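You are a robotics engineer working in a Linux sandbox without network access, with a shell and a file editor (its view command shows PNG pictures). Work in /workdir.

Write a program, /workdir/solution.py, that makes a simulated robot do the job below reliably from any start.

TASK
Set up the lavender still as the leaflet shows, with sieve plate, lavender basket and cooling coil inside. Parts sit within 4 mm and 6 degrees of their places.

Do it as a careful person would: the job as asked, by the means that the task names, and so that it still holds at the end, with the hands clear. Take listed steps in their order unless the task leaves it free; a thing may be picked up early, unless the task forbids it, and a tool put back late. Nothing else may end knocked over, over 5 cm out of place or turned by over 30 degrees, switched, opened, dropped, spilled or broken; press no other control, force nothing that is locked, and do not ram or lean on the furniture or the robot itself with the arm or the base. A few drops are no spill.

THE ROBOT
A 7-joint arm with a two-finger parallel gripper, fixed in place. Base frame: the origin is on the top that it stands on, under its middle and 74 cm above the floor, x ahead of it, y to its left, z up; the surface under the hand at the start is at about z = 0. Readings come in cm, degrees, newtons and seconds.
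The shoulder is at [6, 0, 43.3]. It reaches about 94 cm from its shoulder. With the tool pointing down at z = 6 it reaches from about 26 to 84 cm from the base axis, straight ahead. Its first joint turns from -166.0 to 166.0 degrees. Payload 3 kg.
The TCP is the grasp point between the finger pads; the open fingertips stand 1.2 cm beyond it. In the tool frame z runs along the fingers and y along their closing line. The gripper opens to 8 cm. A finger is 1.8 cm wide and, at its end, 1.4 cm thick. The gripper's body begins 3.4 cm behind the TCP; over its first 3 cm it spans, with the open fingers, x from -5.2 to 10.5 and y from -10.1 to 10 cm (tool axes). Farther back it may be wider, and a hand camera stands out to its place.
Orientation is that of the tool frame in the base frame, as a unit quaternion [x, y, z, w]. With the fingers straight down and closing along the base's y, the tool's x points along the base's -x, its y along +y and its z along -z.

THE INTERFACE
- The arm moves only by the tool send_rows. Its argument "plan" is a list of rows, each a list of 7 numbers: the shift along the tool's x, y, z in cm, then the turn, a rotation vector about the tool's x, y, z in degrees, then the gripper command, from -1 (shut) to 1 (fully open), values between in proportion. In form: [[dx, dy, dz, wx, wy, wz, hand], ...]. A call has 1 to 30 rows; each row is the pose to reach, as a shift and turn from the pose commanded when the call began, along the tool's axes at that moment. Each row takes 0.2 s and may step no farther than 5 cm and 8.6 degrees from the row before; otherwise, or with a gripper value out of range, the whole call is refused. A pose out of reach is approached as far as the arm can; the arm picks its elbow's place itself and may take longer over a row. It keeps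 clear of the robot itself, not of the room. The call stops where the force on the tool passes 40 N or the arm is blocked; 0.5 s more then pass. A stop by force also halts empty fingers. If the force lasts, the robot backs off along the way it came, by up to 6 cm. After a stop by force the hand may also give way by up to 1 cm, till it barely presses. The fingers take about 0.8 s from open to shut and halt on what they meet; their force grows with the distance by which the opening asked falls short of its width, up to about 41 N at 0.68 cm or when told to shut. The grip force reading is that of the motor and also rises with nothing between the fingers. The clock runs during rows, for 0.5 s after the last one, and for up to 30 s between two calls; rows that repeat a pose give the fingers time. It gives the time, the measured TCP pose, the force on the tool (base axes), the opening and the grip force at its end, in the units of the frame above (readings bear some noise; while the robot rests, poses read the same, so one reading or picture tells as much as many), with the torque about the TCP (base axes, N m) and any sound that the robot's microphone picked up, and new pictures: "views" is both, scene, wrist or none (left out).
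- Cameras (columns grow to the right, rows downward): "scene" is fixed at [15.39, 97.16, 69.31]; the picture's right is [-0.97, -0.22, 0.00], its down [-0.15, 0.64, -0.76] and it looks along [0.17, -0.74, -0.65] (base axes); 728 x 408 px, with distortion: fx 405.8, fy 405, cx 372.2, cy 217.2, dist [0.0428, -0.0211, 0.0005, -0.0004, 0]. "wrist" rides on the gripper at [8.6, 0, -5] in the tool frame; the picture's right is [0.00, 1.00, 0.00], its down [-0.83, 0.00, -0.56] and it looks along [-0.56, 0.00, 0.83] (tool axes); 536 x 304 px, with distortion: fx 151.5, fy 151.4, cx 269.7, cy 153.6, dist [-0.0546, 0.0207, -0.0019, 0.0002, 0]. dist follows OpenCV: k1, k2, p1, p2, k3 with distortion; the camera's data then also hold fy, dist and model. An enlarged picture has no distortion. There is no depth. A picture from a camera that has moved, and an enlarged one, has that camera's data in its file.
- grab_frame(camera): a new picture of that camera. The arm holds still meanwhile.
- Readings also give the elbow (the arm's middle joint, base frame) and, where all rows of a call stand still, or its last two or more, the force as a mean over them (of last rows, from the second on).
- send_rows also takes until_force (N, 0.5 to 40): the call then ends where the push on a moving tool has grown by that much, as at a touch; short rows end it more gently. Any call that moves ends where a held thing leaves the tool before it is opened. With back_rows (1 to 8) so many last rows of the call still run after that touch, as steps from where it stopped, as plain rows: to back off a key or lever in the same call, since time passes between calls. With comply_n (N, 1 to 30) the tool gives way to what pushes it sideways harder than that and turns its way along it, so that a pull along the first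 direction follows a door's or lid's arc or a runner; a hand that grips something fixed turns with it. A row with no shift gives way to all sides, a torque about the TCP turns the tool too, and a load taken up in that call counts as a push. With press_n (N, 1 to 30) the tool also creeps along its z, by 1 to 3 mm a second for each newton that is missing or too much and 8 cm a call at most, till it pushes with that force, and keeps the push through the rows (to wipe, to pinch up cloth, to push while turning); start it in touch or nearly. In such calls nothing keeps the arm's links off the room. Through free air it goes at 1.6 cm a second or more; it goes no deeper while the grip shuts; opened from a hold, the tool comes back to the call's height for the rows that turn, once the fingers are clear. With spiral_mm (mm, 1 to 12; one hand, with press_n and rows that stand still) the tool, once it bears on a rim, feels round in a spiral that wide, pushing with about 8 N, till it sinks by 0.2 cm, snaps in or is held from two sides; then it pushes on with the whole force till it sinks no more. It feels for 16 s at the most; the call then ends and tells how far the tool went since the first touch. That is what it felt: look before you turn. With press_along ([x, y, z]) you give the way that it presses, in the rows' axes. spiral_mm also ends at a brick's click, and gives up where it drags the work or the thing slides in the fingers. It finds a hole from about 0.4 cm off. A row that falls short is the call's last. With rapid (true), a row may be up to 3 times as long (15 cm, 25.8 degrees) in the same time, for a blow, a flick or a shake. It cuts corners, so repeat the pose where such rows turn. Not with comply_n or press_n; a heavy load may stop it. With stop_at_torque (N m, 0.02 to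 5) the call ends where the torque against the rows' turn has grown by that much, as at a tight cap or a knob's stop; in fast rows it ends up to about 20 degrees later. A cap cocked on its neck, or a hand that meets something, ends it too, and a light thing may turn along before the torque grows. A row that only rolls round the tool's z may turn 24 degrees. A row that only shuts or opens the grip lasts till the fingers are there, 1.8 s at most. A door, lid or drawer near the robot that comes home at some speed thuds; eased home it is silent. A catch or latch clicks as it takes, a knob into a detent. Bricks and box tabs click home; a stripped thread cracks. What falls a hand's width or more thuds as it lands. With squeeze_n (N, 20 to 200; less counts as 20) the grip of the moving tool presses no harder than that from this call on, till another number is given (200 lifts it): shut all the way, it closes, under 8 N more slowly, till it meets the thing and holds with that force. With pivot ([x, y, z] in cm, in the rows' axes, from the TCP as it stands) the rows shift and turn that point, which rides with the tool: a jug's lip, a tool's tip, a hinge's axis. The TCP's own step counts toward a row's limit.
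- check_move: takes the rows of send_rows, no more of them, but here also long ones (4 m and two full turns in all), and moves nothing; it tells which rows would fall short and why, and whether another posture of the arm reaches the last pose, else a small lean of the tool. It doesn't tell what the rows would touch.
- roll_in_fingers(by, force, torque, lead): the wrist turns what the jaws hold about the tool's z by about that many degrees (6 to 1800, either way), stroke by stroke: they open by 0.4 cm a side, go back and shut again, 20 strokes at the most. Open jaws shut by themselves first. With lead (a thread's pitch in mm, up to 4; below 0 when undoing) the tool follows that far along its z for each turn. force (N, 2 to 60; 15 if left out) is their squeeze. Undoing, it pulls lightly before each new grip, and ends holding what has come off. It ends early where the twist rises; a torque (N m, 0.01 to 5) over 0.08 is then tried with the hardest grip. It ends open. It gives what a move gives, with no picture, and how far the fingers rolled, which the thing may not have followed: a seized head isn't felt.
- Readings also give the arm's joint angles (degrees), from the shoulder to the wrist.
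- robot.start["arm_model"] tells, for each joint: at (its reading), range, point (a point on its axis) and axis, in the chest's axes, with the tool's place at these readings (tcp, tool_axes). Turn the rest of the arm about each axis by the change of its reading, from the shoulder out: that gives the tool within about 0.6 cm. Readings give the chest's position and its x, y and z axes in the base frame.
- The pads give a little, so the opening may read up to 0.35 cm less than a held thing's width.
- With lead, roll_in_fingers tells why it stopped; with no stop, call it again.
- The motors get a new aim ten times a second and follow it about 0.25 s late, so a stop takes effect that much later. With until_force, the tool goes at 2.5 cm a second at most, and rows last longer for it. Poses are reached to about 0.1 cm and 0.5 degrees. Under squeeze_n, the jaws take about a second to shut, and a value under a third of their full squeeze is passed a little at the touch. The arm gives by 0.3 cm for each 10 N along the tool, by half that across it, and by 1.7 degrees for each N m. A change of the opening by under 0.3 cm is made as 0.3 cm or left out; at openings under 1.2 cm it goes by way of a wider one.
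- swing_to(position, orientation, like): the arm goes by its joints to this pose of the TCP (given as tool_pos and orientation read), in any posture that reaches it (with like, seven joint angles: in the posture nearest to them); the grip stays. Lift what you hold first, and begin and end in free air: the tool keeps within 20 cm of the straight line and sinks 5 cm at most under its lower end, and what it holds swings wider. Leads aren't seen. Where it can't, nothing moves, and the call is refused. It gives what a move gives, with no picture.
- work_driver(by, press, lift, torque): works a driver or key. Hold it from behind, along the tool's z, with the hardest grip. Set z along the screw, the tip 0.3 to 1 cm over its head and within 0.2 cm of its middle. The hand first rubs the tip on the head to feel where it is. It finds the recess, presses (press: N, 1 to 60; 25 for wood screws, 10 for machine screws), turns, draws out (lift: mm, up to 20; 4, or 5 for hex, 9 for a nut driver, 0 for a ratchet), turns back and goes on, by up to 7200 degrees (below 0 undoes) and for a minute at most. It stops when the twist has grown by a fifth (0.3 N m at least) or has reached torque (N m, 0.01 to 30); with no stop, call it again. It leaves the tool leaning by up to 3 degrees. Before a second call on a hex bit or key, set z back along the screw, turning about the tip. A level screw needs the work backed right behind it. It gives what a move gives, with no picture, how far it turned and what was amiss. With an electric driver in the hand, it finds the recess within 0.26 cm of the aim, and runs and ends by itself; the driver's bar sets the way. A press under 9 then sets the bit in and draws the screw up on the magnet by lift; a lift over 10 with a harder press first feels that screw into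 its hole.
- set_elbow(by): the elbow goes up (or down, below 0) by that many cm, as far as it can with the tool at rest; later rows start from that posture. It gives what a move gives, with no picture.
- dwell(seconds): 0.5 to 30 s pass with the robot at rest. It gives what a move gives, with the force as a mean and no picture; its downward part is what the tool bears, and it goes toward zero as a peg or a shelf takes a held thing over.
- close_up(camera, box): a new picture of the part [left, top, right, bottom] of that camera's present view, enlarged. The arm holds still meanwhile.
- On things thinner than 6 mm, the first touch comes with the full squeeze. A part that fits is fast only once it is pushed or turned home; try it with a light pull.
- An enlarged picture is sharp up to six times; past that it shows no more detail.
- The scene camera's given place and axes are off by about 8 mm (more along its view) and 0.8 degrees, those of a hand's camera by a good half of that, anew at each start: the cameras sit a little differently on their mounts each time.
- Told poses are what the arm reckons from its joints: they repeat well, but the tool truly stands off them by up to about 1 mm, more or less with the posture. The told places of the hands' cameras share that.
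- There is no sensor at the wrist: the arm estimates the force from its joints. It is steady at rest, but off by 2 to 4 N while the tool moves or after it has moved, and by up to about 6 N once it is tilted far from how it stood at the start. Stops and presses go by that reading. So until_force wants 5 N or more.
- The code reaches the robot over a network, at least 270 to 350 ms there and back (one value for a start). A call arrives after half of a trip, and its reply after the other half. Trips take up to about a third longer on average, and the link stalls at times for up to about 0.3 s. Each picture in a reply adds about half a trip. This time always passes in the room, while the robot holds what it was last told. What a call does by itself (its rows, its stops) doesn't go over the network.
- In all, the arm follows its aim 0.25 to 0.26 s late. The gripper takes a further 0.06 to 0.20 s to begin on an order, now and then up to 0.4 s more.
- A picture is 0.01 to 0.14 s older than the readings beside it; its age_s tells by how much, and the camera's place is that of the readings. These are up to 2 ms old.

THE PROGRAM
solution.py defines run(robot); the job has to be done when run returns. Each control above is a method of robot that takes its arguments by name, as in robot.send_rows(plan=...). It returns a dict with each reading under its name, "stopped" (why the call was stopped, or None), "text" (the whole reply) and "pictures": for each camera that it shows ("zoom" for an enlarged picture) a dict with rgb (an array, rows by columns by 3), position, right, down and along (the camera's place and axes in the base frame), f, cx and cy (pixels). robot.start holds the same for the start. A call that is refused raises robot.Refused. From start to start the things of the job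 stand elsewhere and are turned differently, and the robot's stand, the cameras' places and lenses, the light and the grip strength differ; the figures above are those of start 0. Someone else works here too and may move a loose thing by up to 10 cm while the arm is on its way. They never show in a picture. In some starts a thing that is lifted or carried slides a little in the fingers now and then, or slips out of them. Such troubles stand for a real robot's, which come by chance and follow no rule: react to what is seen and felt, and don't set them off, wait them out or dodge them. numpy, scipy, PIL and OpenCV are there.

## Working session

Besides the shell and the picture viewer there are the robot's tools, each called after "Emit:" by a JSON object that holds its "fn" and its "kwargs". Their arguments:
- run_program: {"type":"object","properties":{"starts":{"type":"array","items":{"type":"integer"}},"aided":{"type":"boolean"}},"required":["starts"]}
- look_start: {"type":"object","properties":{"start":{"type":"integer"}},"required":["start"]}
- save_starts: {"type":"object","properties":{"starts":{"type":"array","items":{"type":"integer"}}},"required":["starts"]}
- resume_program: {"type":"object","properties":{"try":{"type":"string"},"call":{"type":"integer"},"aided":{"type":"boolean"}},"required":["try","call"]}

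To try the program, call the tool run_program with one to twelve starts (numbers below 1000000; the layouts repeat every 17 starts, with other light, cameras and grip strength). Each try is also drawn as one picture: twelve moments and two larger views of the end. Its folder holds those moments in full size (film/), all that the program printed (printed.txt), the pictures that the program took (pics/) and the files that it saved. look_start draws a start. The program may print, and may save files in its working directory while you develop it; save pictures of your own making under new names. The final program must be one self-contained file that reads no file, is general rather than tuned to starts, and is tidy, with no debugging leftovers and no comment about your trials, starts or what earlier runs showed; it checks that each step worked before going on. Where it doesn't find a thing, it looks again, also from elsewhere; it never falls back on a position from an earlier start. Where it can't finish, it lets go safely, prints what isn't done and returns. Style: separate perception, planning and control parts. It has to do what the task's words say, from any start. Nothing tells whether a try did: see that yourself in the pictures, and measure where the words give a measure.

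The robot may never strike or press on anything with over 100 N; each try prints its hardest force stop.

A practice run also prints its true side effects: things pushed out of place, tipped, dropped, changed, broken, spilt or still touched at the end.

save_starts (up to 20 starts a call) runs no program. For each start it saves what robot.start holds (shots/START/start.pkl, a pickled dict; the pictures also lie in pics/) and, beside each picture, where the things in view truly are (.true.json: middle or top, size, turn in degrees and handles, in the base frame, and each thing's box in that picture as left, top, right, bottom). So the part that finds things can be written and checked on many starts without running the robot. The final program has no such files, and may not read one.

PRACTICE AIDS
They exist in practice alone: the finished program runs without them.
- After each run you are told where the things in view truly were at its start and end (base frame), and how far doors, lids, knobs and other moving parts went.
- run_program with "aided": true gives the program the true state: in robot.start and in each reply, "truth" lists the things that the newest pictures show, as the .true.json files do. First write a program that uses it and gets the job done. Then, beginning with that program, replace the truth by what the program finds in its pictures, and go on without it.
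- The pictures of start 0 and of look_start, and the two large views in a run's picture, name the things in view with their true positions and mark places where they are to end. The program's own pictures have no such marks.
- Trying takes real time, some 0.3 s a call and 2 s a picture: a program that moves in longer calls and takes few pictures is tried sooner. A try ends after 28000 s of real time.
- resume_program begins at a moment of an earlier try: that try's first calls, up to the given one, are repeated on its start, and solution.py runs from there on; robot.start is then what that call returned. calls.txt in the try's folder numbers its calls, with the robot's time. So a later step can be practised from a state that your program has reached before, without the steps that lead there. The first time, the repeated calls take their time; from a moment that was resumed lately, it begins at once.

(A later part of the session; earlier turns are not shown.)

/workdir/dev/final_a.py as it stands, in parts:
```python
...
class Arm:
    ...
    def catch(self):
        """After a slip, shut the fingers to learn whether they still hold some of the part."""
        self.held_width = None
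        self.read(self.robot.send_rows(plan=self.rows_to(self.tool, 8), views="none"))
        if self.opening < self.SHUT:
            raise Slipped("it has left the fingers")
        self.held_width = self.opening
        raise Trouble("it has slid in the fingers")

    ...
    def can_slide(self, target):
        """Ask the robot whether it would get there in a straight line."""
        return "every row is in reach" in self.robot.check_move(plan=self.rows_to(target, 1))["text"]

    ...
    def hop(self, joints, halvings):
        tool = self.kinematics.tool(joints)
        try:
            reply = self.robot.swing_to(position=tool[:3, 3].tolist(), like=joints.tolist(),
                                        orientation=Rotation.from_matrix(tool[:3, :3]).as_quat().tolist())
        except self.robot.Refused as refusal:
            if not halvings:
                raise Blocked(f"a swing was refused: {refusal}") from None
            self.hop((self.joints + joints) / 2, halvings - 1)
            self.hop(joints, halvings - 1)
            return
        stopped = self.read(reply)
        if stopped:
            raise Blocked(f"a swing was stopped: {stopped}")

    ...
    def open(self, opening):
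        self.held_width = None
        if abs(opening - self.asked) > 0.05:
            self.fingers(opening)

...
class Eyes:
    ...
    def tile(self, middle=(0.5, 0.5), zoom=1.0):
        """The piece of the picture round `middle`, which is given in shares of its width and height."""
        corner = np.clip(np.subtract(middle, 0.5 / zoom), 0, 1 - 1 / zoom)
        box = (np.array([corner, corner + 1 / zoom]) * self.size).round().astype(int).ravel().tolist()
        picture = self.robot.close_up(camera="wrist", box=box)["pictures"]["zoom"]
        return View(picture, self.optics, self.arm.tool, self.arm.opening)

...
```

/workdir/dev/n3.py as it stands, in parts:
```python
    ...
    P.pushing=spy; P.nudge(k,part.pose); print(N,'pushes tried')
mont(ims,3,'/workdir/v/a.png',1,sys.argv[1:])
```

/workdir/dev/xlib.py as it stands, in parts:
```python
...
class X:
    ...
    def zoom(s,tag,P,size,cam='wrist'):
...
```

Emit:
{"fn": "run_program", "kwargs": {"starts": [200,201,202,203,204,205], "aided": false}}

```text
start 200: the program ran to its end; ended at 1231 s after 641 calls; force stops 0; side effects: none; picture: runs/037_start200/film.png
truly, at the start (base frame, cm): still stand middle [26.6, -12.6, 6.7], turned -136.0 degrees; spirit burner middle [28.4, 25.3, 2.3], turned -10.0 degrees; large ring middle [43.9, 6.3, 0.5], turned -131.0 degrees; boiler middle [56.9, -3.3, 3.9], turned -156.0 degrees; sieve plate middle [49.2, 16.5, 1.2], turned -140.0 degrees; short column middle [70.2, 7.3, 3.8], turned 56.0 degrees; lavender basket middle [32.7, 16.6, 3.6], turned -20.0 degrees; onion dome middle [54.9, 25.9, 3.5], turned -108.0 degrees; funnel middle [25.0, -45.2, 1.8], turned 84.0 degrees; small ring middle [6.0, -30.7, 0.5], turned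 -135.0 degrees; cooling coil middle [40.2, -32.0, 2.3], turned -26.0 degrees; swan neck middle [14.2, -45.3, 5.7], turned -135.0 degrees; oil phial middle [52.7, -41.4, 4.0], turned -129.0 degrees; oil phial middle [49.5, -46.0, 4.0], turned -149.0 degrees; oil phial middle [42.8, -48.4, 4.0], turned -115.0 degrees; leaflet middle [75.6, -11.1, 13.3], turned -137.0 degrees
truly, at the end (base frame, cm): still stand middle [26.6, -12.6, 6.7], turned -136.0 degrees; large ring middle [32.1, -8.2, 8.5], turned -136.0 degrees; boiler middle [31.6, -7.6, 12.0], turned -111.0 degrees; short column middle [31.6, -7.6, 18.6], turned 46.0 degrees; onion dome middle [31.6, -7.6, 24.8], turned -147.0 degrees; blue flask middle [20.2, -18.9, 4.8], turned -135.0 degrees; small ring middle [20.6, -19.4, 12.5], turned -136.0 degrees; tall cooler middle [20.1, -18.9, 17.1], turned -99.0 degrees; cooling coil middle [20.1, -18.9, 17.5], turned -39.0 degrees; swan neck middle [25.9, -13.2, 28.2], turned -135.0 degrees; thermometer middle [31.5, -7.6, 33.1], turned -135.0 degrees
blue flask: it has left the fingers
blue flask: it had to be put down tilted, and may have settled otherwise
cooling coil: it had to be put down tilted, and may have settled otherwise
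cooling coil: it is not clearly seen in its seat
The still is set up.

start 201: the program ran to its end; ended at 941 s after 539 calls; force stops 0; side effects: none; picture: runs/037_start201/film.png
truly, at the start (base frame, cm): still stand middle [27.2, 19.2, 6.7], turned -93.0 degrees; spirit burner middle [20.7, 52.3, 2.3], turned 121.0 degrees; large ring middle [3.9, 26.0, 0.5], turned 86.0 degrees; boiler middle [39.4, 49.7, 3.9], turned -80.0 degrees; sieve plate middle [-2.4, 41.1, 1.2], turned 114.0 degrees; short column middle [29.8, 66.5, 3.8], turned 57.0 degrees; lavender basket middle [9.0, 63.6, 3.6], turned 84.0 degrees; onion dome middle [43.9, 65.6, 3.5], turned 92.0 degrees; blue flask middle [23.5, -30.7, 2.6], turned -144.0 degrees; funnel middle [48.2, 13.9, 1.8], turned 35.0 degrees; small ring middle [24.3, -6.8, 0.5], turned -112.0 degrees; tall cooler middle [51.4, 1.2, 5.0], turned 25.0 degrees; cooling coil middle [42.7, 4.9, 2.3], turned 34.0 degrees; swan neck middle [42.0, -12.0, 5.7], turned -90.0 degrees; thermometer middle [31.9, -26.5, 1.4], turned 164.0 degrees
truly, at the end (base frame, cm): still stand middle [27.2, 19.2, 6.7], turned -93.0 degrees; large ring middle [27.2, 26.8, 8.5], turned 27.0 degrees; boiler middle [27.5, 26.1, 12.0], turned -82.0 degrees; short column middle [27.5, 26.2, 18.6], turned 35.0 degrees; onion dome middle [27.5, 26.2, 24.8], turned 79.0 degrees; blue flask middle [26.8, 10.2, 4.8], turned -106.0 degrees; small ring middle [27.5, 10.1, 12.5], turned -93.0 degrees; tall cooler middle [26.7, 10.2, 17.1], turned 22.0 degrees; cooling coil middle [26.7, 10.2, 17.5], turned -67.0 degrees; swan neck middle [27.1, 18.3, 28.2], turned -93.0 degrees; thermometer middle [27.5, 26.3, 33.1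], turned -93.0 degrees
cooling coil: it had to be put down tilted, and may have settled otherwise
cooling coil: it is not clearly seen in its seat
The still is set up.

start 202: the program ran to its end; ended at 986 s after 576 calls; force stops 0; side effects: none; picture: runs/037_start202/film.png
truly, at the start (base frame, cm): still stand middle [27.9, 11.4, 6.7], turned -90.0 degrees; spirit burner middle [39.0, 40.4, 2.3], turned 75.0 degrees; large ring middle [26.8, 41.3, 0.5], turned -90.0 degrees; boiler middle [50.5, 7.7, 3.9], turned -30.0 degrees; sieve plate middle [13.4, 29.2, 1.2], turned -38.0 degrees; short column middle [33.2, 64.4, 3.8], turned -39.0 degrees; lavender basket middle [41.1, 50.0, 3.6], turned 31.0 degrees; onion dome middle [15.5, 56.4, 3.5], turned 104.0 degrees; blue flask middle [39.2, -38.2, 2.6], turned 61.0 degrees; funnel middle [35.0, -22.0, 2.4], turned -90.0 degrees; small ring middle [23.4, -17.9, 0.5], turned -80.0 degrees; cooling coil middle [50.5, -19.6, 2.3], turned -176.0 degrees; swan neck middle [42.0, -22.0, 5.7], turned -90.0 degrees; thermometer middle [52.4, -4.8, 1.4], turned -146.0 degrees; oil phial middle [66.5, 8.0, 4.0], turned -84.0 degrees; oil phial middle [67.5, 2.5, 4.0], turned -104.0 degrees
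truly, at the end (base frame, cm): still stand middle [27.9, 11.4, 6.7], turned -90.0 degrees; large ring middle [27.5, 17.9, 8.5], turned 150.0 degrees; boiler middle [27.9, 18.4, 12.0], turned -12.0 degrees; short column middle [27.9, 18.4, 18.6], turned -60.0 degrees; onion dome middle [27.9, 18.4, 24.8], turned 55.0 degrees; blue flask middle [27.9, 2.3, 4.8], turned 172.0 degrees; small ring middle [28.6, 2.4, 12.5], turned -90.0 degrees; tall cooler middle [28.0, 2.4, 17.1], turned -29.0 degrees; cooling coil middle [28.0, 2.4, 17.5], turned -80.0 degrees; swan neck middle [27.9, 10.4, 28.2], turned -90.0 degrees; thermometer middle [27.9, 18.4, 33.1], turned -90.0 degrees
spirit burner: it has left the fingers
boiler: it has left the fingers
boiler: it is not under the hand
boiler: it has left the fingers
The still is set up.

start 203: the program ran to its end; ended at 866 s after 502 calls; force stops 0; side effects: none; picture: runs/037_start203/film.png
truly, at the start (base frame, cm): still stand middle [28.6, -15.1, 6.7], turned 52.0 degrees; spirit burner middle [22.8, 8.0, 2.3], turned -116.0 degrees; large ring middle [44.0, 10.6, 0.5], turned -160.0 degrees; boiler middle [57.3, -2.6, 3.9], turned -127.0 degrees; sieve plate middle [25.7, 20.5, 1.2], turned 137.0 degrees; short column middle [70.1, 8.0, 3.8], turned -22.0 degrees; lavender basket middle [43.5, 34.2, 3.6], turned 44.0 degrees; onion dome middle [59.2, 24.1, 3.5], turned 53.0 degrees; blue flask middle [-10.1, -44.5, 2.6], turned 151.0 degrees; funnel middle [-1.0, -52.6, 1.8], turned -119.0 degrees; small ring middle [1.0, -24.2, 0.5], turned -152.0 degrees; tall cooler middle [-6.9, -32.4, 5.0], turned -108.0 degrees; cooling coil middle [15.1, -34.8, 7.0], turned -135.0 degrees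; swan neck middle [15.2, -44.7, 5.7], turned -135.0 degrees; thermometer middle [27.3, -41.6, 1.4], turned 163.0 degrees; parts board middle [12.7, -42.3, 2.9], turned -135.0 degrees
truly, at the end (base frame, cm): still stand middle [28.6, -15.1, 6.7], turned 52.0 degrees; large ring middle [23.7, -20.2, 8.5], turned 52.0 degrees; boiler middle [24.2, -20.7, 12.0], turned -116.0 degrees; short column middle [24.2, -20.7, 18.6], turned -80.0 degrees; onion dome middle [24.2, -20.6, 24.8], turned -16.0 degrees; blue flask middle [34.2, -8.1, 4.8], turned 133.0 degrees; small ring middle [34.8, -7.9, 12.5], turned -68.0 degrees; tall cooler middle [34.1, -8.1, 17.1], turned -16.0 degrees; cooling coil middle [34.1, -8.1, 17.5], turned -88.0 degrees; swan neck middle [29.2, -14.3, 28.2], turned 52.0 degrees; thermometer middle [24.3, -20.7, 33.1], turned 52.0 degrees
The still is set up.

start 204: the program ran to its end; ended at 1000 s after 578 calls; force stops 0; side effects: none; picture: runs/037_start204/film.png
truly, at the start (base frame, cm): still stand middle [27.9, 8.0, 6.7], turned -90.0 degrees; spirit burner middle [-1.6, 23.7, 2.3], turned -3.0 degrees; large ring middle [20.7, 41.6, 0.5], turned -174.0 degrees; boiler middle [42.7, 33.8, 3.9], turned -86.0 degrees; sieve plate middle [5.4, 42.4, 1.2], turned -5.0 degrees; short column middle [44.2, 43.8, 3.8], turned -85.0 degrees; lavender basket middle [35.8, 50.3, 3.6], turned 66.0 degrees; onion dome middle [14.1, 60.2, 3.5], turned 1.0 degrees; blue flask middle [33.5, -42.3, 2.6], turned 170.0 degrees; funnel middle [42.6, 2.4, 1.8], turned -73.0 degrees; small ring middle [22.7, -19.1, 0.5], turned -57.0 degrees; tall cooler middle [19.5, -31.3, 5.0], turned -117.0 degrees; cooling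 coil middle [51.7, -10.7, 2.3], turned 77.0 degrees; swan neck middle [42.0, -22.0, 5.7], turned -90.0 degrees; thermometer middle [47.5, -24.9, 1.4], turned -130.0 degrees; leaflet middle [59.8, 43.6, 13.3], turned -91.0 degrees
truly, at the end (base frame, cm): still stand middle [27.9, 8.0, 6.7], turned -90.0 degrees; spirit burner middle [27.9, 15.0, 4.5], turned -73.0 degrees; large ring middle [28.6, 15.0, 8.5], turned -90.0 degrees; boiler middle [27.9, 15.1, 12.0], turned -166.0 degrees; short column middle [27.9, 15.0, 18.6], turned -85.0 degrees; onion dome middle [27.9, 15.0, 24.8], turned -49.0 degrees; blue flask middle [28.0, -1.1, 4.8], turned -70.0 degrees; funnel middle [28.0, -1.1, 7.8], turned -82.0 degrees; small ring middle [28.7, -1.0, 12.5], turned -90.0 degrees; tall cooler middle [28.0, -1.0, 17.1], turned -46.0 degrees; cooling coil middle [28.0, -1.0, 17.5], turned -133.0 degrees; swan neck middle [28.0, 7.0, 28.2], turned -90.0 degrees; thermometer middle [28.0, 15.0, 33.1], turned -91.0 degrees
cooling coil: it had to be put down tilted, and may have settled otherwise
cooling coil: it is not clearly seen in its seat
The still is set up.

start 205: the program ran to its end; ended at 1137 s after 626 calls; force stops 0; side effects: none; picture: runs/037_start205/film.png
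truly, at the start (base frame, cm): still stand middle [25.3, -31.0, 6.7], turned -94.0 degrees; spirit burner middle [21.1, -6.5, 2.3], turned -1.0 degrees; large ring middle [36.3, -4.6, 0.5], turned 176.0 degrees; boiler middle [47.1, -27.7, 3.9], turned 164.0 degrees; sieve plate middle [2.2, -20.5, 1.2], turned -177.0 degrees; short column middle [35.1, 13.6, 3.8], turned 19.0 degrees; lavender basket middle [21.6, 11.8, 3.6], turned -129.0 degrees; onion dome middle [45.0, 7.0, 3.5], turned -177.0 degrees; blue flask middle [6.8, -49.4, 2.6], turned -113.0 degrees; funnel middle [18.0, -78.8, 1.8], turned -74.0 degrees; small ring middle [27.9, -60.7, 0.5], turned -90.0 degrees; tall cooler middle [17.2, -67.5, 5.0], turned -126.0 degrees; cooling coil middle [54.2, -44.0, 2.3], turned 168.0 degrees; swan neck middle [46.3, -63.9, 5.7], turned -76.0 degrees; thermometer middle [42.0, -45.8, 1.4], turned -128.0 degrees
truly, at the end (base frame, cm): still stand middle [25.3, -31.0, 6.7], turned -94.0 degrees; spirit burner middle [25.8, -24.1, 4.5], turned -5.0 degrees; large ring middle [25.5, -24.6, 8.5], turned 146.0 degrees; boiler middle [25.9, -24.0, 12.0], turned 60.0 degrees; short column middle [26.0, -24.0, 18.6], turned -54.0 degrees; onion dome middle [26.0, -24.1, 24.8], turned 99.0 degrees; blue flask middle [24.6, -40.0, 4.8], turned 34.0 degrees; funnel middle [24.7, -40.0, 7.8], turned 33.0 degrees; small ring middle [24.3, -40.5, 12.5], turned 146.0 degrees; tall cooler middle [24.7, -40.0, 17.1], turned 87.0 degrees; cooling coil middle [24.7, -40.0, 17.5], turned -136.0 degrees; swan neck middle [25.4, -32.1, 28.2], turned -94.0 degrees; thermometer middle [26.0, -24.2, 33.1], turned -94.0 degrees
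funnel: it is not where it was
tall cooler: it has left the fingers
tall cooler: it is not clearly seen in its seat
cooling coil: it is not clearly seen in its seat
The still is set up.
```

View /workdir/runs/037_start200/film.png

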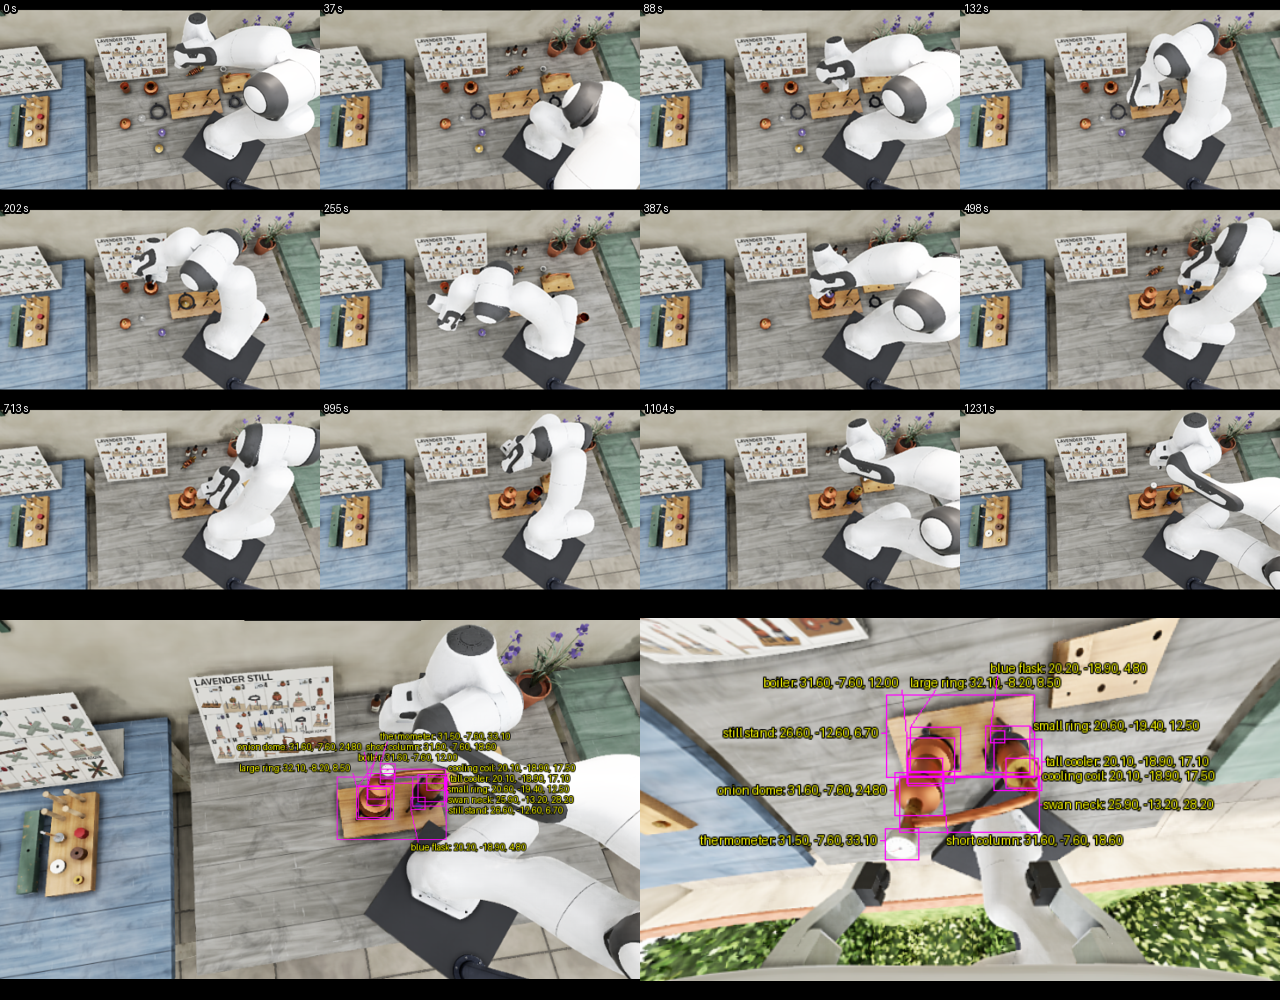

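```bash
cd /workdir; ls runs/037_start200 runs/037_start200/film; ls runs/037_start200/pics | wc -l; ls runs/037_start200/pics | tail -8; cat runs/037_start200/pics/$(ls runs/037_start200/pics | grep json | tail -1); du -sh runs; df -h /workdir | tail -1
```

```text
runs/037_start200:
calls.txt
film
film.png
pics
printed.txt
solution.py

runs/037_start200/film:
00_0s.png
01_37s.png
02_88s.png
03_132s.png
04_202s.png
05_255s.png
06_387s.png
07_498s.png
08_713s.png
09_995s.png
10_1104s.png
11_1231s.png
414
682_zoom.json
682_zoom.png
686_zoom.json
686_zoom.png
689_zoom.json
689_zoom.png
693_zoom.json
693_zoom.png
{"position": [34.96, -22.73, 47.45], "right": [-0.8096, -0.587, 0.0047], "down": [-0.4841, 0.672, 0.5604], "along": [-0.3321, 0.4513, -0.8282], "f": 343.7, "cx": 270.9, "cy": 170.1, "age_s": 0.121}7.5G	runs
/dev/vda        252G  9.1G   73G  12% /
```

```bash
cd /workdir && cat > dev/seats.py <<'E'
"""seats.py RUN START.. : the close-ups taken after each release, from a plain run -> v/a.png"""
import sys,re,glob,cv2,numpy as np
rows=[]
for s in sys.argv[2:]:
    d=glob.glob('/workdir/runs/%03d_start%s'%(int(sys.argv[1]),s))[0]
    calls=[l.split()[-1] for l in open(d+'/calls.txt') if l.strip()]
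    code=''.join({'close_up':'c','send_rows':'r','swing_to':'s','check_move':'k'}.get(c,'x') for c in calls)
    pics=sorted(glob.glob(d+'/pics/*zoom.png'),key=lambda p:int(p.split('/')[-1].split('_')[0]))
    assert len(pics)==code.count('c'),(len(pics),code.count('c'))
    tiles=[]
    for m in re.finditer(r'(?=(crcrr+cr+c))',code):
        n=m.start()+len(m.group(1))
        im=cv2.imread(pics[code[:n].count('c')-1]); h,w=im.shape[:2]
        im=cv2.resize(im[:,(w-h)//2:(w+h)//2],(150,150),interpolation=cv2.INTER_AREA)
        cv2.putText(im,'%s:%d'%(s,n),(2,11),0,0.4,(0,255,255),1); tiles.append(im)
    tiles+=[np.zeros((150,150,3),np.uint8)]*(-len(tiles)%9)
    rows+=[np.hstack(tiles[k:k+9]) for k in range(0,len(tiles),9)]
cv2.imwrite('/workdir/v/a.png',np.vstack(rows))
E
python3 dev/seats.py 37 200 201 202 && cp v/a.png v/b.png && python3 dev/seats.py 37 203 204 205
```

```text
(no output)
```

View /workdir/v/b.png

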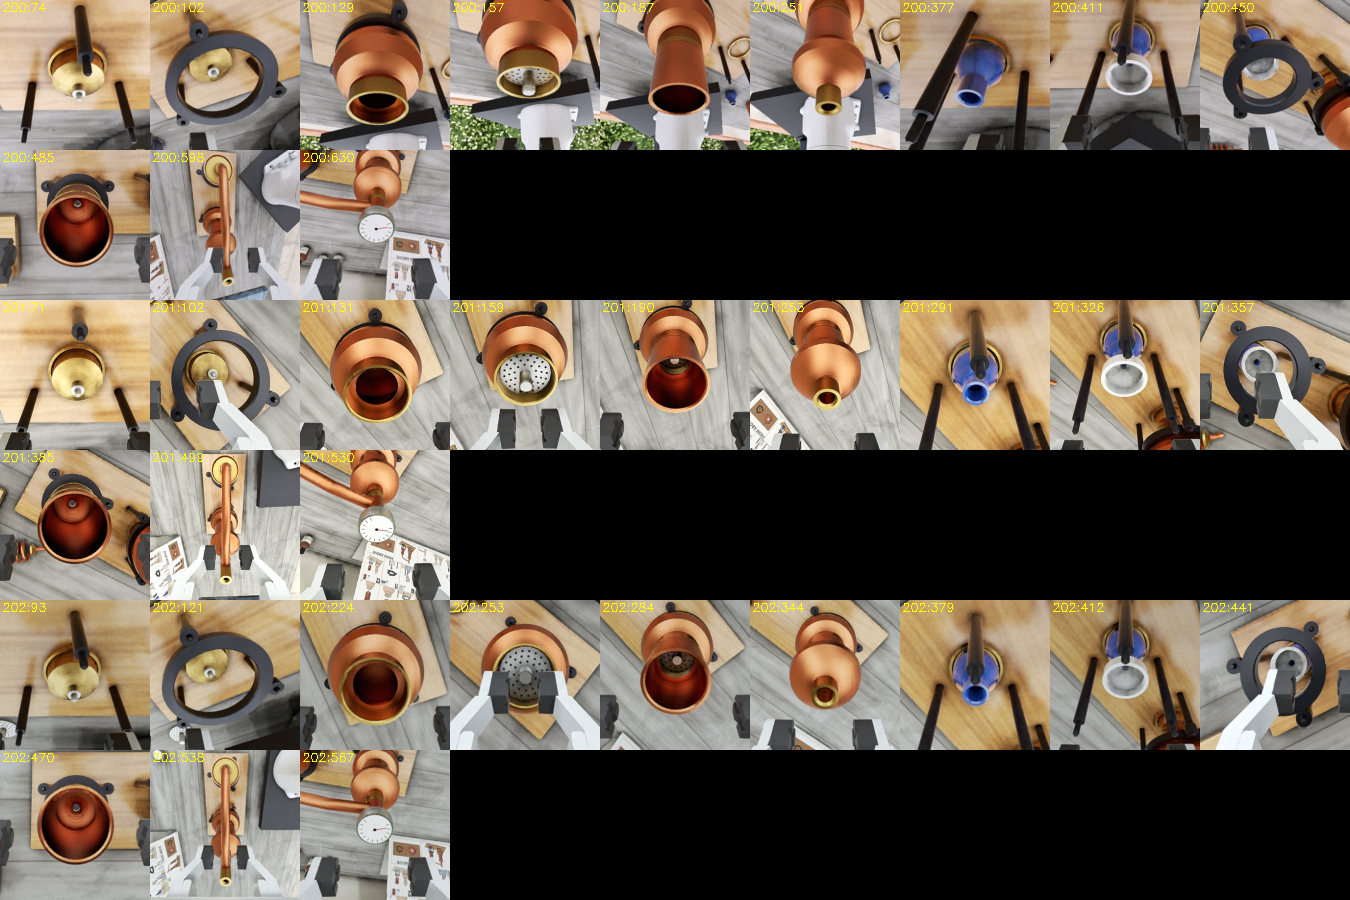

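View /workdir/v/a.png

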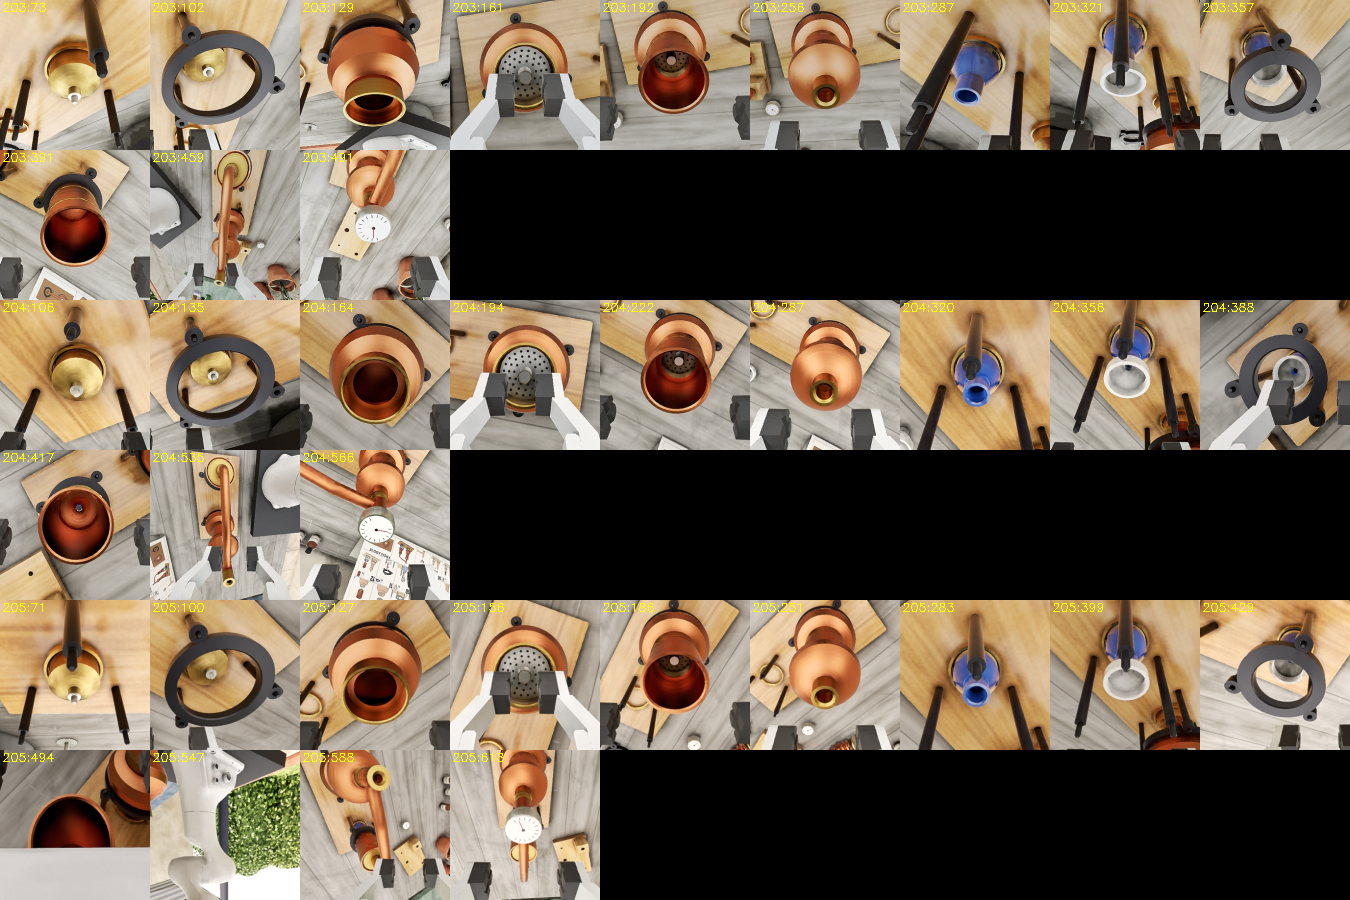

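Emit:
{"fn": "run_program", "kwargs": {"starts": [206,207,208,209,210,211], "aided": false}}

```text
start 206: the program ran to its end; ended at 1276 s after 703 calls; force stops 0; side effects: none; picture: runs/038_start206/film.png
truly, at the start (base frame, cm): still stand middle [26.4, 23.7, 6.7], turned -92.0 degrees; spirit burner middle [2.9, 28.0, 2.3], turned 158.0 degrees; large ring middle [30.7, 52.9, 0.5], turned 106.0 degrees; boiler middle [50.2, 20.5, 3.9], turned -116.0 degrees; sieve plate middle [17.7, 63.4, 1.2], turned -79.0 degrees; short column middle [35.5, 65.7, 3.8], turned -37.0 degrees; lavender basket middle [43.2, 40.6, 3.6], turned 58.0 degrees; onion dome middle [6.0, 63.5, 3.5], turned -104.0 degrees; blue flask middle [14.3, -14.6, 2.6], turned -143.0 degrees; funnel middle [29.8, -18.1, 1.4], turned 114.0 degrees; small ring middle [19.9, -2.7, 0.5], turned -90.0 degrees; tall cooler middle [33.0, -28.8, 5.0], turned 170.0 degrees; cooling coil middle [44.7, 5.8, 2.3], turned -47.0 degrees; swan neck middle [42.0, -12.0, 5.7], turned -90.0 degrees; lavender plant middle [63.7, -15.5, 15.9], turned -90.0 degrees; parts board middle [38.5, -12.0, 2.9], turned -90.0 degrees
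truly, at the end (base frame, cm): still stand middle [26.4, 23.7, 6.7], turned -92.0 degrees; large ring middle [26.3, 30.1, 8.5], turned 148.0 degrees; boiler middle [26.7, 30.7, 12.0], turned -88.0 degrees; short column middle [26.7, 30.8, 18.6], turned -51.0 degrees; onion dome middle [26.7, 30.8, 24.8], turned -120.0 degrees; blue flask middle [26.0, 14.7, 4.8], turned 24.0 degrees; small ring middle [26.7, 14.7, 12.5], turned -92.0 degrees; tall cooler middle [26.1, 14.7, 17.1], turned -102.0 degrees; cooling coil middle [26.1, 14.7, 17.5], turned -114.0 degrees; swan neck middle [26.4, 22.8, 28.2], turned -92.0 degrees; thermometer middle [26.7, 30.8, 33.1], turned -89.0 degrees
onion dome: it has left the fingers
onion dome: it has left the fingers
onion dome: it is not clearly seen in its seat
funnel: it had to be put down tilted, and may have settled otherwise
cooling coil: it had to be put down tilted, and may have settled otherwise
cooling coil: it is not clearly seen in its seat
The still is set up.

start 207: the program ran to its end; ended at 994 s after 551 calls; force stops 1, the hardest at 40 N; side effects: none; picture: runs/038_start207/film.png
truly, at the start (base frame, cm): still stand middle [28.3, 15.7, 6.7], turned -74.0 degrees; spirit burner middle [6.7, 29.9, 2.3], turned -72.0 degrees; large ring middle [21.3, 48.8, 0.5], turned 120.0 degrees; boiler middle [39.0, 42.6, 3.9], turned -109.0 degrees; sieve plate middle [37.6, 55.5, 1.2], turned -162.0 degrees; short column middle [19.5, 61.9, 3.8], turned 73.0 degrees; lavender basket middle [34.3, 67.7, 3.6], turned 2.0 degrees; onion dome middle [0.6, 46.2, 3.5], turned -17.0 degrees; funnel middle [49.2, 7.9, 1.8], turned -97.0 degrees; small ring middle [27.6, -12.5, 0.5], turned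 -99.0 degrees; cooling coil middle [52.1, -8.4, 2.4], turned 119.0 degrees; swan neck middle [46.4, -16.3, 5.7], turned -77.0 degrees; thermometer middle [55.0, 3.6, 1.4], turned -10.0 degrees; parts board middle [43.0, -17.1, 2.9], turned -77.0 degrees; lavender plant middle [63.7, -20.5, 15.9], turned -90.0 degrees; oil phial middle [64.5, 1.0, 4.0], turned -70.0 degrees
truly, at the end (base frame, cm): still stand middle [28.3, 15.7, 6.7], turned -74.0 degrees; large ring middle [26.2, 21.7, 8.5], turned 166.0 degrees; boiler middle [26.4, 22.4, 12.0], turned 78.0 degrees; short column middle [26.4, 22.4, 18.6], turned 50.0 degrees; onion dome middle [26.4, 22.5, 24.8], turned -62.0 degrees; blue flask middle [30.9, 7.1, 4.8], turned -139.0 degrees; small ring middle [31.5, 7.2, 12.5], turned -74.0 degrees; tall cooler middle [30.8, 7.1, 17.1], turned -110.0 degrees; cooling coil middle [30.8, 7.1, 17.5], turned -94.0 degrees; swan neck middle [28.6, 14.9, 28.2], turned -74.0 degrees; thermometer middle [26.4, 22.6, 33.1], turned -73.0 degrees
lavender basket: it is not under the hand
cooling coil: it had to be pushed to where the hand has room
cooling coil: it is not clearly seen in its seat
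The still is set up.

start 208: the program ran to its end; ended at 804 s after 494 calls; force stops 0; side effects: none; picture: runs/038_start208/film.png
truly, at the start (base frame, cm): still stand middle [41.0, -5.7, 6.7], turned 169.0 degrees; spirit burner middle [16.1, 31.6, 2.3], turned -142.0 degrees; large ring middle [23.4, 18.0, 0.5], turned -87.0 degrees; boiler middle [41.6, 19.3, 3.9], turned -75.0 degrees; sieve plate middle [21.3, 53.4, 1.2], turned 36.0 degrees; short column middle [40.2, 36.2, 3.8], turned 30.0 degrees; lavender basket middle [26.2, 30.5, 3.6], turned -95.0 degrees; onion dome middle [37.6, 53.2, 3.5], turned 164.0 degrees; blue flask middle [13.4, -50.7, 2.6], turned 78.0 degrees; funnel middle [26.2, -40.6, 1.8], turned 127.0 degrees; small ring middle [16.5, -26.8, 0.5], turned -55.0 degrees; tall cooler middle [31.2, -50.1, 5.0], turned 36.0 degrees; cooling coil middle [35.0, -25.0, 7.0], turned -90.0 degrees; swan neck middle [42.0, -32.0, 5.7], turned -90.0 degrees; thermometer middle [47.0, -30.2, 1.4], turned -88.0 degrees; oil phial middle [66.5, -2.0, 4.0], turned -84.0 degrees
truly, at the end (base frame, cm): still stand middle [41.0, -5.7, 6.7], turned 169.0 degrees; spirit burner middle [47.8, -7.0, 4.5], turned 88.0 degrees; large ring middle [47.7, -7.7, 8.5], turned 169.0 degrees; boiler middle [47.9, -7.0, 12.0], turned -104.0 degrees; short column middle [47.9, -7.0, 18.6], turned -18.0 degrees; onion dome middle [47.9, -7.0, 24.8], turned 96.0 degrees; blue flask middle [32.2, -4.0, 4.8], turned 82.0 degrees; funnel middle [32.2, -3.9, 7.8], turned 94.0 degrees; small ring middle [32.0, -4.7, 12.5], turned 170.0 degrees; tall cooler middle [32.1, -4.0, 17.1], turned -84.0 degrees; cooling coil middle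 [32.1, -4.0, 17.5], turned -61.0 degrees; swan neck middle [40.0, -5.5, 28.2], turned 169.0 degrees; thermometer middle [47.9, -7.1, 33.1], turned 169.0 degrees
The still is set up.

start 209: the program ran to its end; ended at 725 s after 420 calls; force stops 0; side effects: none; picture: runs/038_start209/film.png
truly, at the start (base frame, cm): still stand middle [33.6, -8.6, 6.7], turned -131.0 degrees; spirit burner middle [74.6, 13.6, 2.3], turned -84.0 degrees; large ring middle [51.4, -19.2, 0.5], turned 138.0 degrees; boiler middle [56.5, 7.5, 3.9], turned -114.0 degrees; sieve plate middle [36.0, 15.4, 1.2], turned -39.0 degrees; short column middle [66.5, 22.5, 3.8], turned -58.0 degrees; lavender basket middle [40.2, 32.0, 3.6], turned -28.0 degrees; onion dome middle [59.8, 34.2, 3.5], turned 25.0 degrees; funnel middle [39.7, -26.5, 1.8], turned 101.0 degrees; small ring middle [13.1, -22.6, 0.5], turned -127.0 degrees; tall cooler middle [-3.0, -42.7, 5.0], turned 131.0 degrees; cooling coil middle [21.2, -28.3, 7.0], turned -135.0 degrees; swan neck middle [21.2, -38.2, 5.7], turned -135.0 degrees; thermometer middle [26.6, -39.9, 1.4], turned -107.0 degrees; oil phial middle [49.9, -41.4, 4.0], turned -115.0 degrees; oil phial middle [56.6, -38.9, 4.0], turned -149.0 degrees
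truly, at the end (base frame, cm): still stand middle [33.6, -8.6, 6.7], turned -131.0 degrees; spirit burner middle [38.3, -3.3, 4.5], turned -125.0 degrees; large ring middle [38.8, -3.8, 8.5], turned -131.0 degrees; boiler middle [38.3, -3.3, 12.0], turned 124.0 degrees; short column middle [66.5, 22.5, 3.8], turned -58.0 degrees; lavender basket middle [40.2, 32.0, 3.6], turned -28.0 degrees; onion dome middle [59.8, 34.2, 3.5], turned 25.0 degrees; funnel middle [39.7, -26.5, 1.8], turned 101.0 degrees; small ring middle [13.1, -22.6, 0.5], turned -127.0 degrees; tall cooler middle [54.4, 13.3, 5.0], turned 98.0 degrees; cooling coil middle [21.2, -28.3, 7.0], turned -135.0 degrees; swan neck middle [21.2, -38.2, 5.7], turned -135.0 degrees; thermometer middle [26.6, -39.9, 1.4], turned -107.0 degrees; leaflet middle [79.5, -5.2, 13.3], turned -134.0 degrees
short column: it is not where it was
short column: the hand's way is blocked
short column: it is not where it was
short column: the hand's way is blocked
short column: it is not where it was
short column: the hand's way is blocked
short column: the hand's way is blocked
short column: it is not where it was
short column: it is not where it was
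short column: it is not where it was
short column: it is not where it was
short column: it is not where it was
short column: the hand's way is blocked
short column: the hand's way is blocked
short column: the hand's way is blocked
short column: the hand's way is blocked
short column: the hand's way is blocked
short column: the hand's way is blocked
short column: the hand's way is blocked
Stopped: the short column could not be seated.
Not in place: short column, lavender basket, onion dome, blue flask, funnel, small ring, tall cooler, cooling coil, swan neck, thermometer.

start 210: the program ran to its end; ended at 1005 s after 560 calls; force stops 1, the hardest at 40 N; side effects: none; picture: runs/038_start210/film.png
truly, at the start (base frame, cm): still stand middle [26.3, 7.7, 6.7], turned -88.0 degrees; spirit burner middle [3.7, 31.7, 2.3], turned -6.0 degrees; large ring middle [22.2, 34.4, 0.5], turned 4.0 degrees; boiler middle [40.6, 33.7, 3.9], turned 167.0 degrees; sieve plate middle [34.2, 44.2, 1.2], turned 6.0 degrees; short column middle [34.6, 60.7, 3.8], turned 77.0 degrees; lavender basket middle [21.1, 47.9, 3.6], turned 75.0 degrees; onion dome middle [20.5, 61.4, 3.5], turned -135.0 degrees; funnel middle [49.7, -10.2, 1.8], turned 27.0 degrees; small ring middle [25.7, -21.4, 0.5], turned -86.0 degrees; tall cooler middle [14.4, -27.9, 5.0], turned -65.0 degrees; cooling coil middle [47.5, 12.4, 2.3], turned -46.0 degrees; swan neck middle [42.1, -26.7, 5.7], turned -89.0 degrees; thermometer middle [48.7, -29.8, 1.4], turned 155.0 degrees; oil phial middle [64.5, -4.0, 4.0], turned -70.0 degrees; oil phial middle [67.5, 2.5, 4.0], turned -104.0 degrees
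truly, at the end (base frame, cm): still stand middle [26.3, 7.7, 6.7], turned -88.0 degrees; spirit burner middle [26.0, 14.7, 4.5], turned 42.0 degrees; large ring middle [25.7, 15.3, 8.5], turned 32.0 degrees; boiler middle [26.0, 14.7, 12.0], turned 108.0 degrees; short column middle [26.0, 14.7, 18.6], turned 88.0 degrees; onion dome middle [26.0, 14.7, 24.8], turned -172.0 degrees; blue flask middle [26.7, -1.2, 4.8], turned 93.0 degrees; funnel middle [26.7, -1.2, 7.8], turned 100.0 degrees; small ring middle [27.3, -1.2, 12.5], turned -88.0 degrees; tall cooler middle [26.7, -1.3, 17.1], turned 15.0 degrees; cooling coil middle [26.7, -1.3, 17.5], turned -123.0 degrees; swan neck middle [26.3, 6.7, 28.2], turned -88.0 degrees; thermometer middle [25.9, 14.7, 33.1], turned -89.0 degrees
spirit burner: the hand's way is blocked
cooling coil: it is not clearly seen in its seat
The still is set up.

start 211: the program ran to its end; ended at 930 s after 524 calls; force stops 0; side effects: none; picture: runs/038_start211/film.png
truly, at the start (base frame, cm): still stand middle [28.9, -14.6, 6.7], turned -134.0 degrees; spirit burner middle [64.3, 8.6, 2.3], turned -145.0 degrees; large ring middle [46.8, 4.3, 0.5], turned -138.0 degrees; boiler middle [58.0, -3.2, 3.9], turned -137.0 degrees; sieve plate middle [31.9, 18.9, 1.2], turned 172.0 degrees; short column middle [57.6, 14.3, 3.8], turned 116.0 degrees; lavender basket middle [26.6, 6.7, 3.6], turned 35.0 degrees; onion dome middle [45.5, 30.3, 3.5], turned 149.0 degrees; blue flask middle [3.4, -17.5, 2.6], turned -145.0 degrees; funnel middle [33.7, -39.5, 1.8], turned -178.0 degrees; small ring middle [7.1, -31.0, 0.5], turned -170.0 degrees; cooling coil middle [41.1, -37.0, 2.2], turned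 129.0 degrees; swan neck middle [17.3, -50.5, 5.7], turned -121.0 degrees; leaflet middle [72.2, -13.6, 13.3], turned -133.0 degrees; oil phial middle [52.7, -41.4, 4.0], turned -129.0 degrees
truly, at the end (base frame, cm): still stand middle [28.9, -14.6, 6.7], turned -134.0 degrees; spirit burner middle [33.7, -9.6, 4.5], turned 161.0 degrees; large ring middle [33.1, -9.8, 8.5], turned 106.0 degrees; boiler middle [33.9, -9.6, 12.0], turned 58.0 degrees; short column middle [33.8, -9.5, 18.6], turned 62.0 degrees; onion dome middle [33.8, -9.5, 24.8], turned 86.0 degrees; blue flask middle [22.6, -21.1, 4.8], turned 90.0 degrees; funnel middle [22.6, -21.0, 7.8], turned 156.0 degrees; small ring middle [21.9, -21.2, 12.5], turned 106.0 degrees; tall cooler middle [22.6, -21.1, 17.1], turned -26.0 degrees; cooling coil middle [22.6, -21.1, 17.5], turned -90.0 degrees; swan neck middle [28.2, -15.3, 28.2], turned -134.0 degrees; thermometer middle [33.7, -9.5, 33.1], turned -134.0 degrees
cooling coil: it is not clearly seen in its seat
The still is set up.
```

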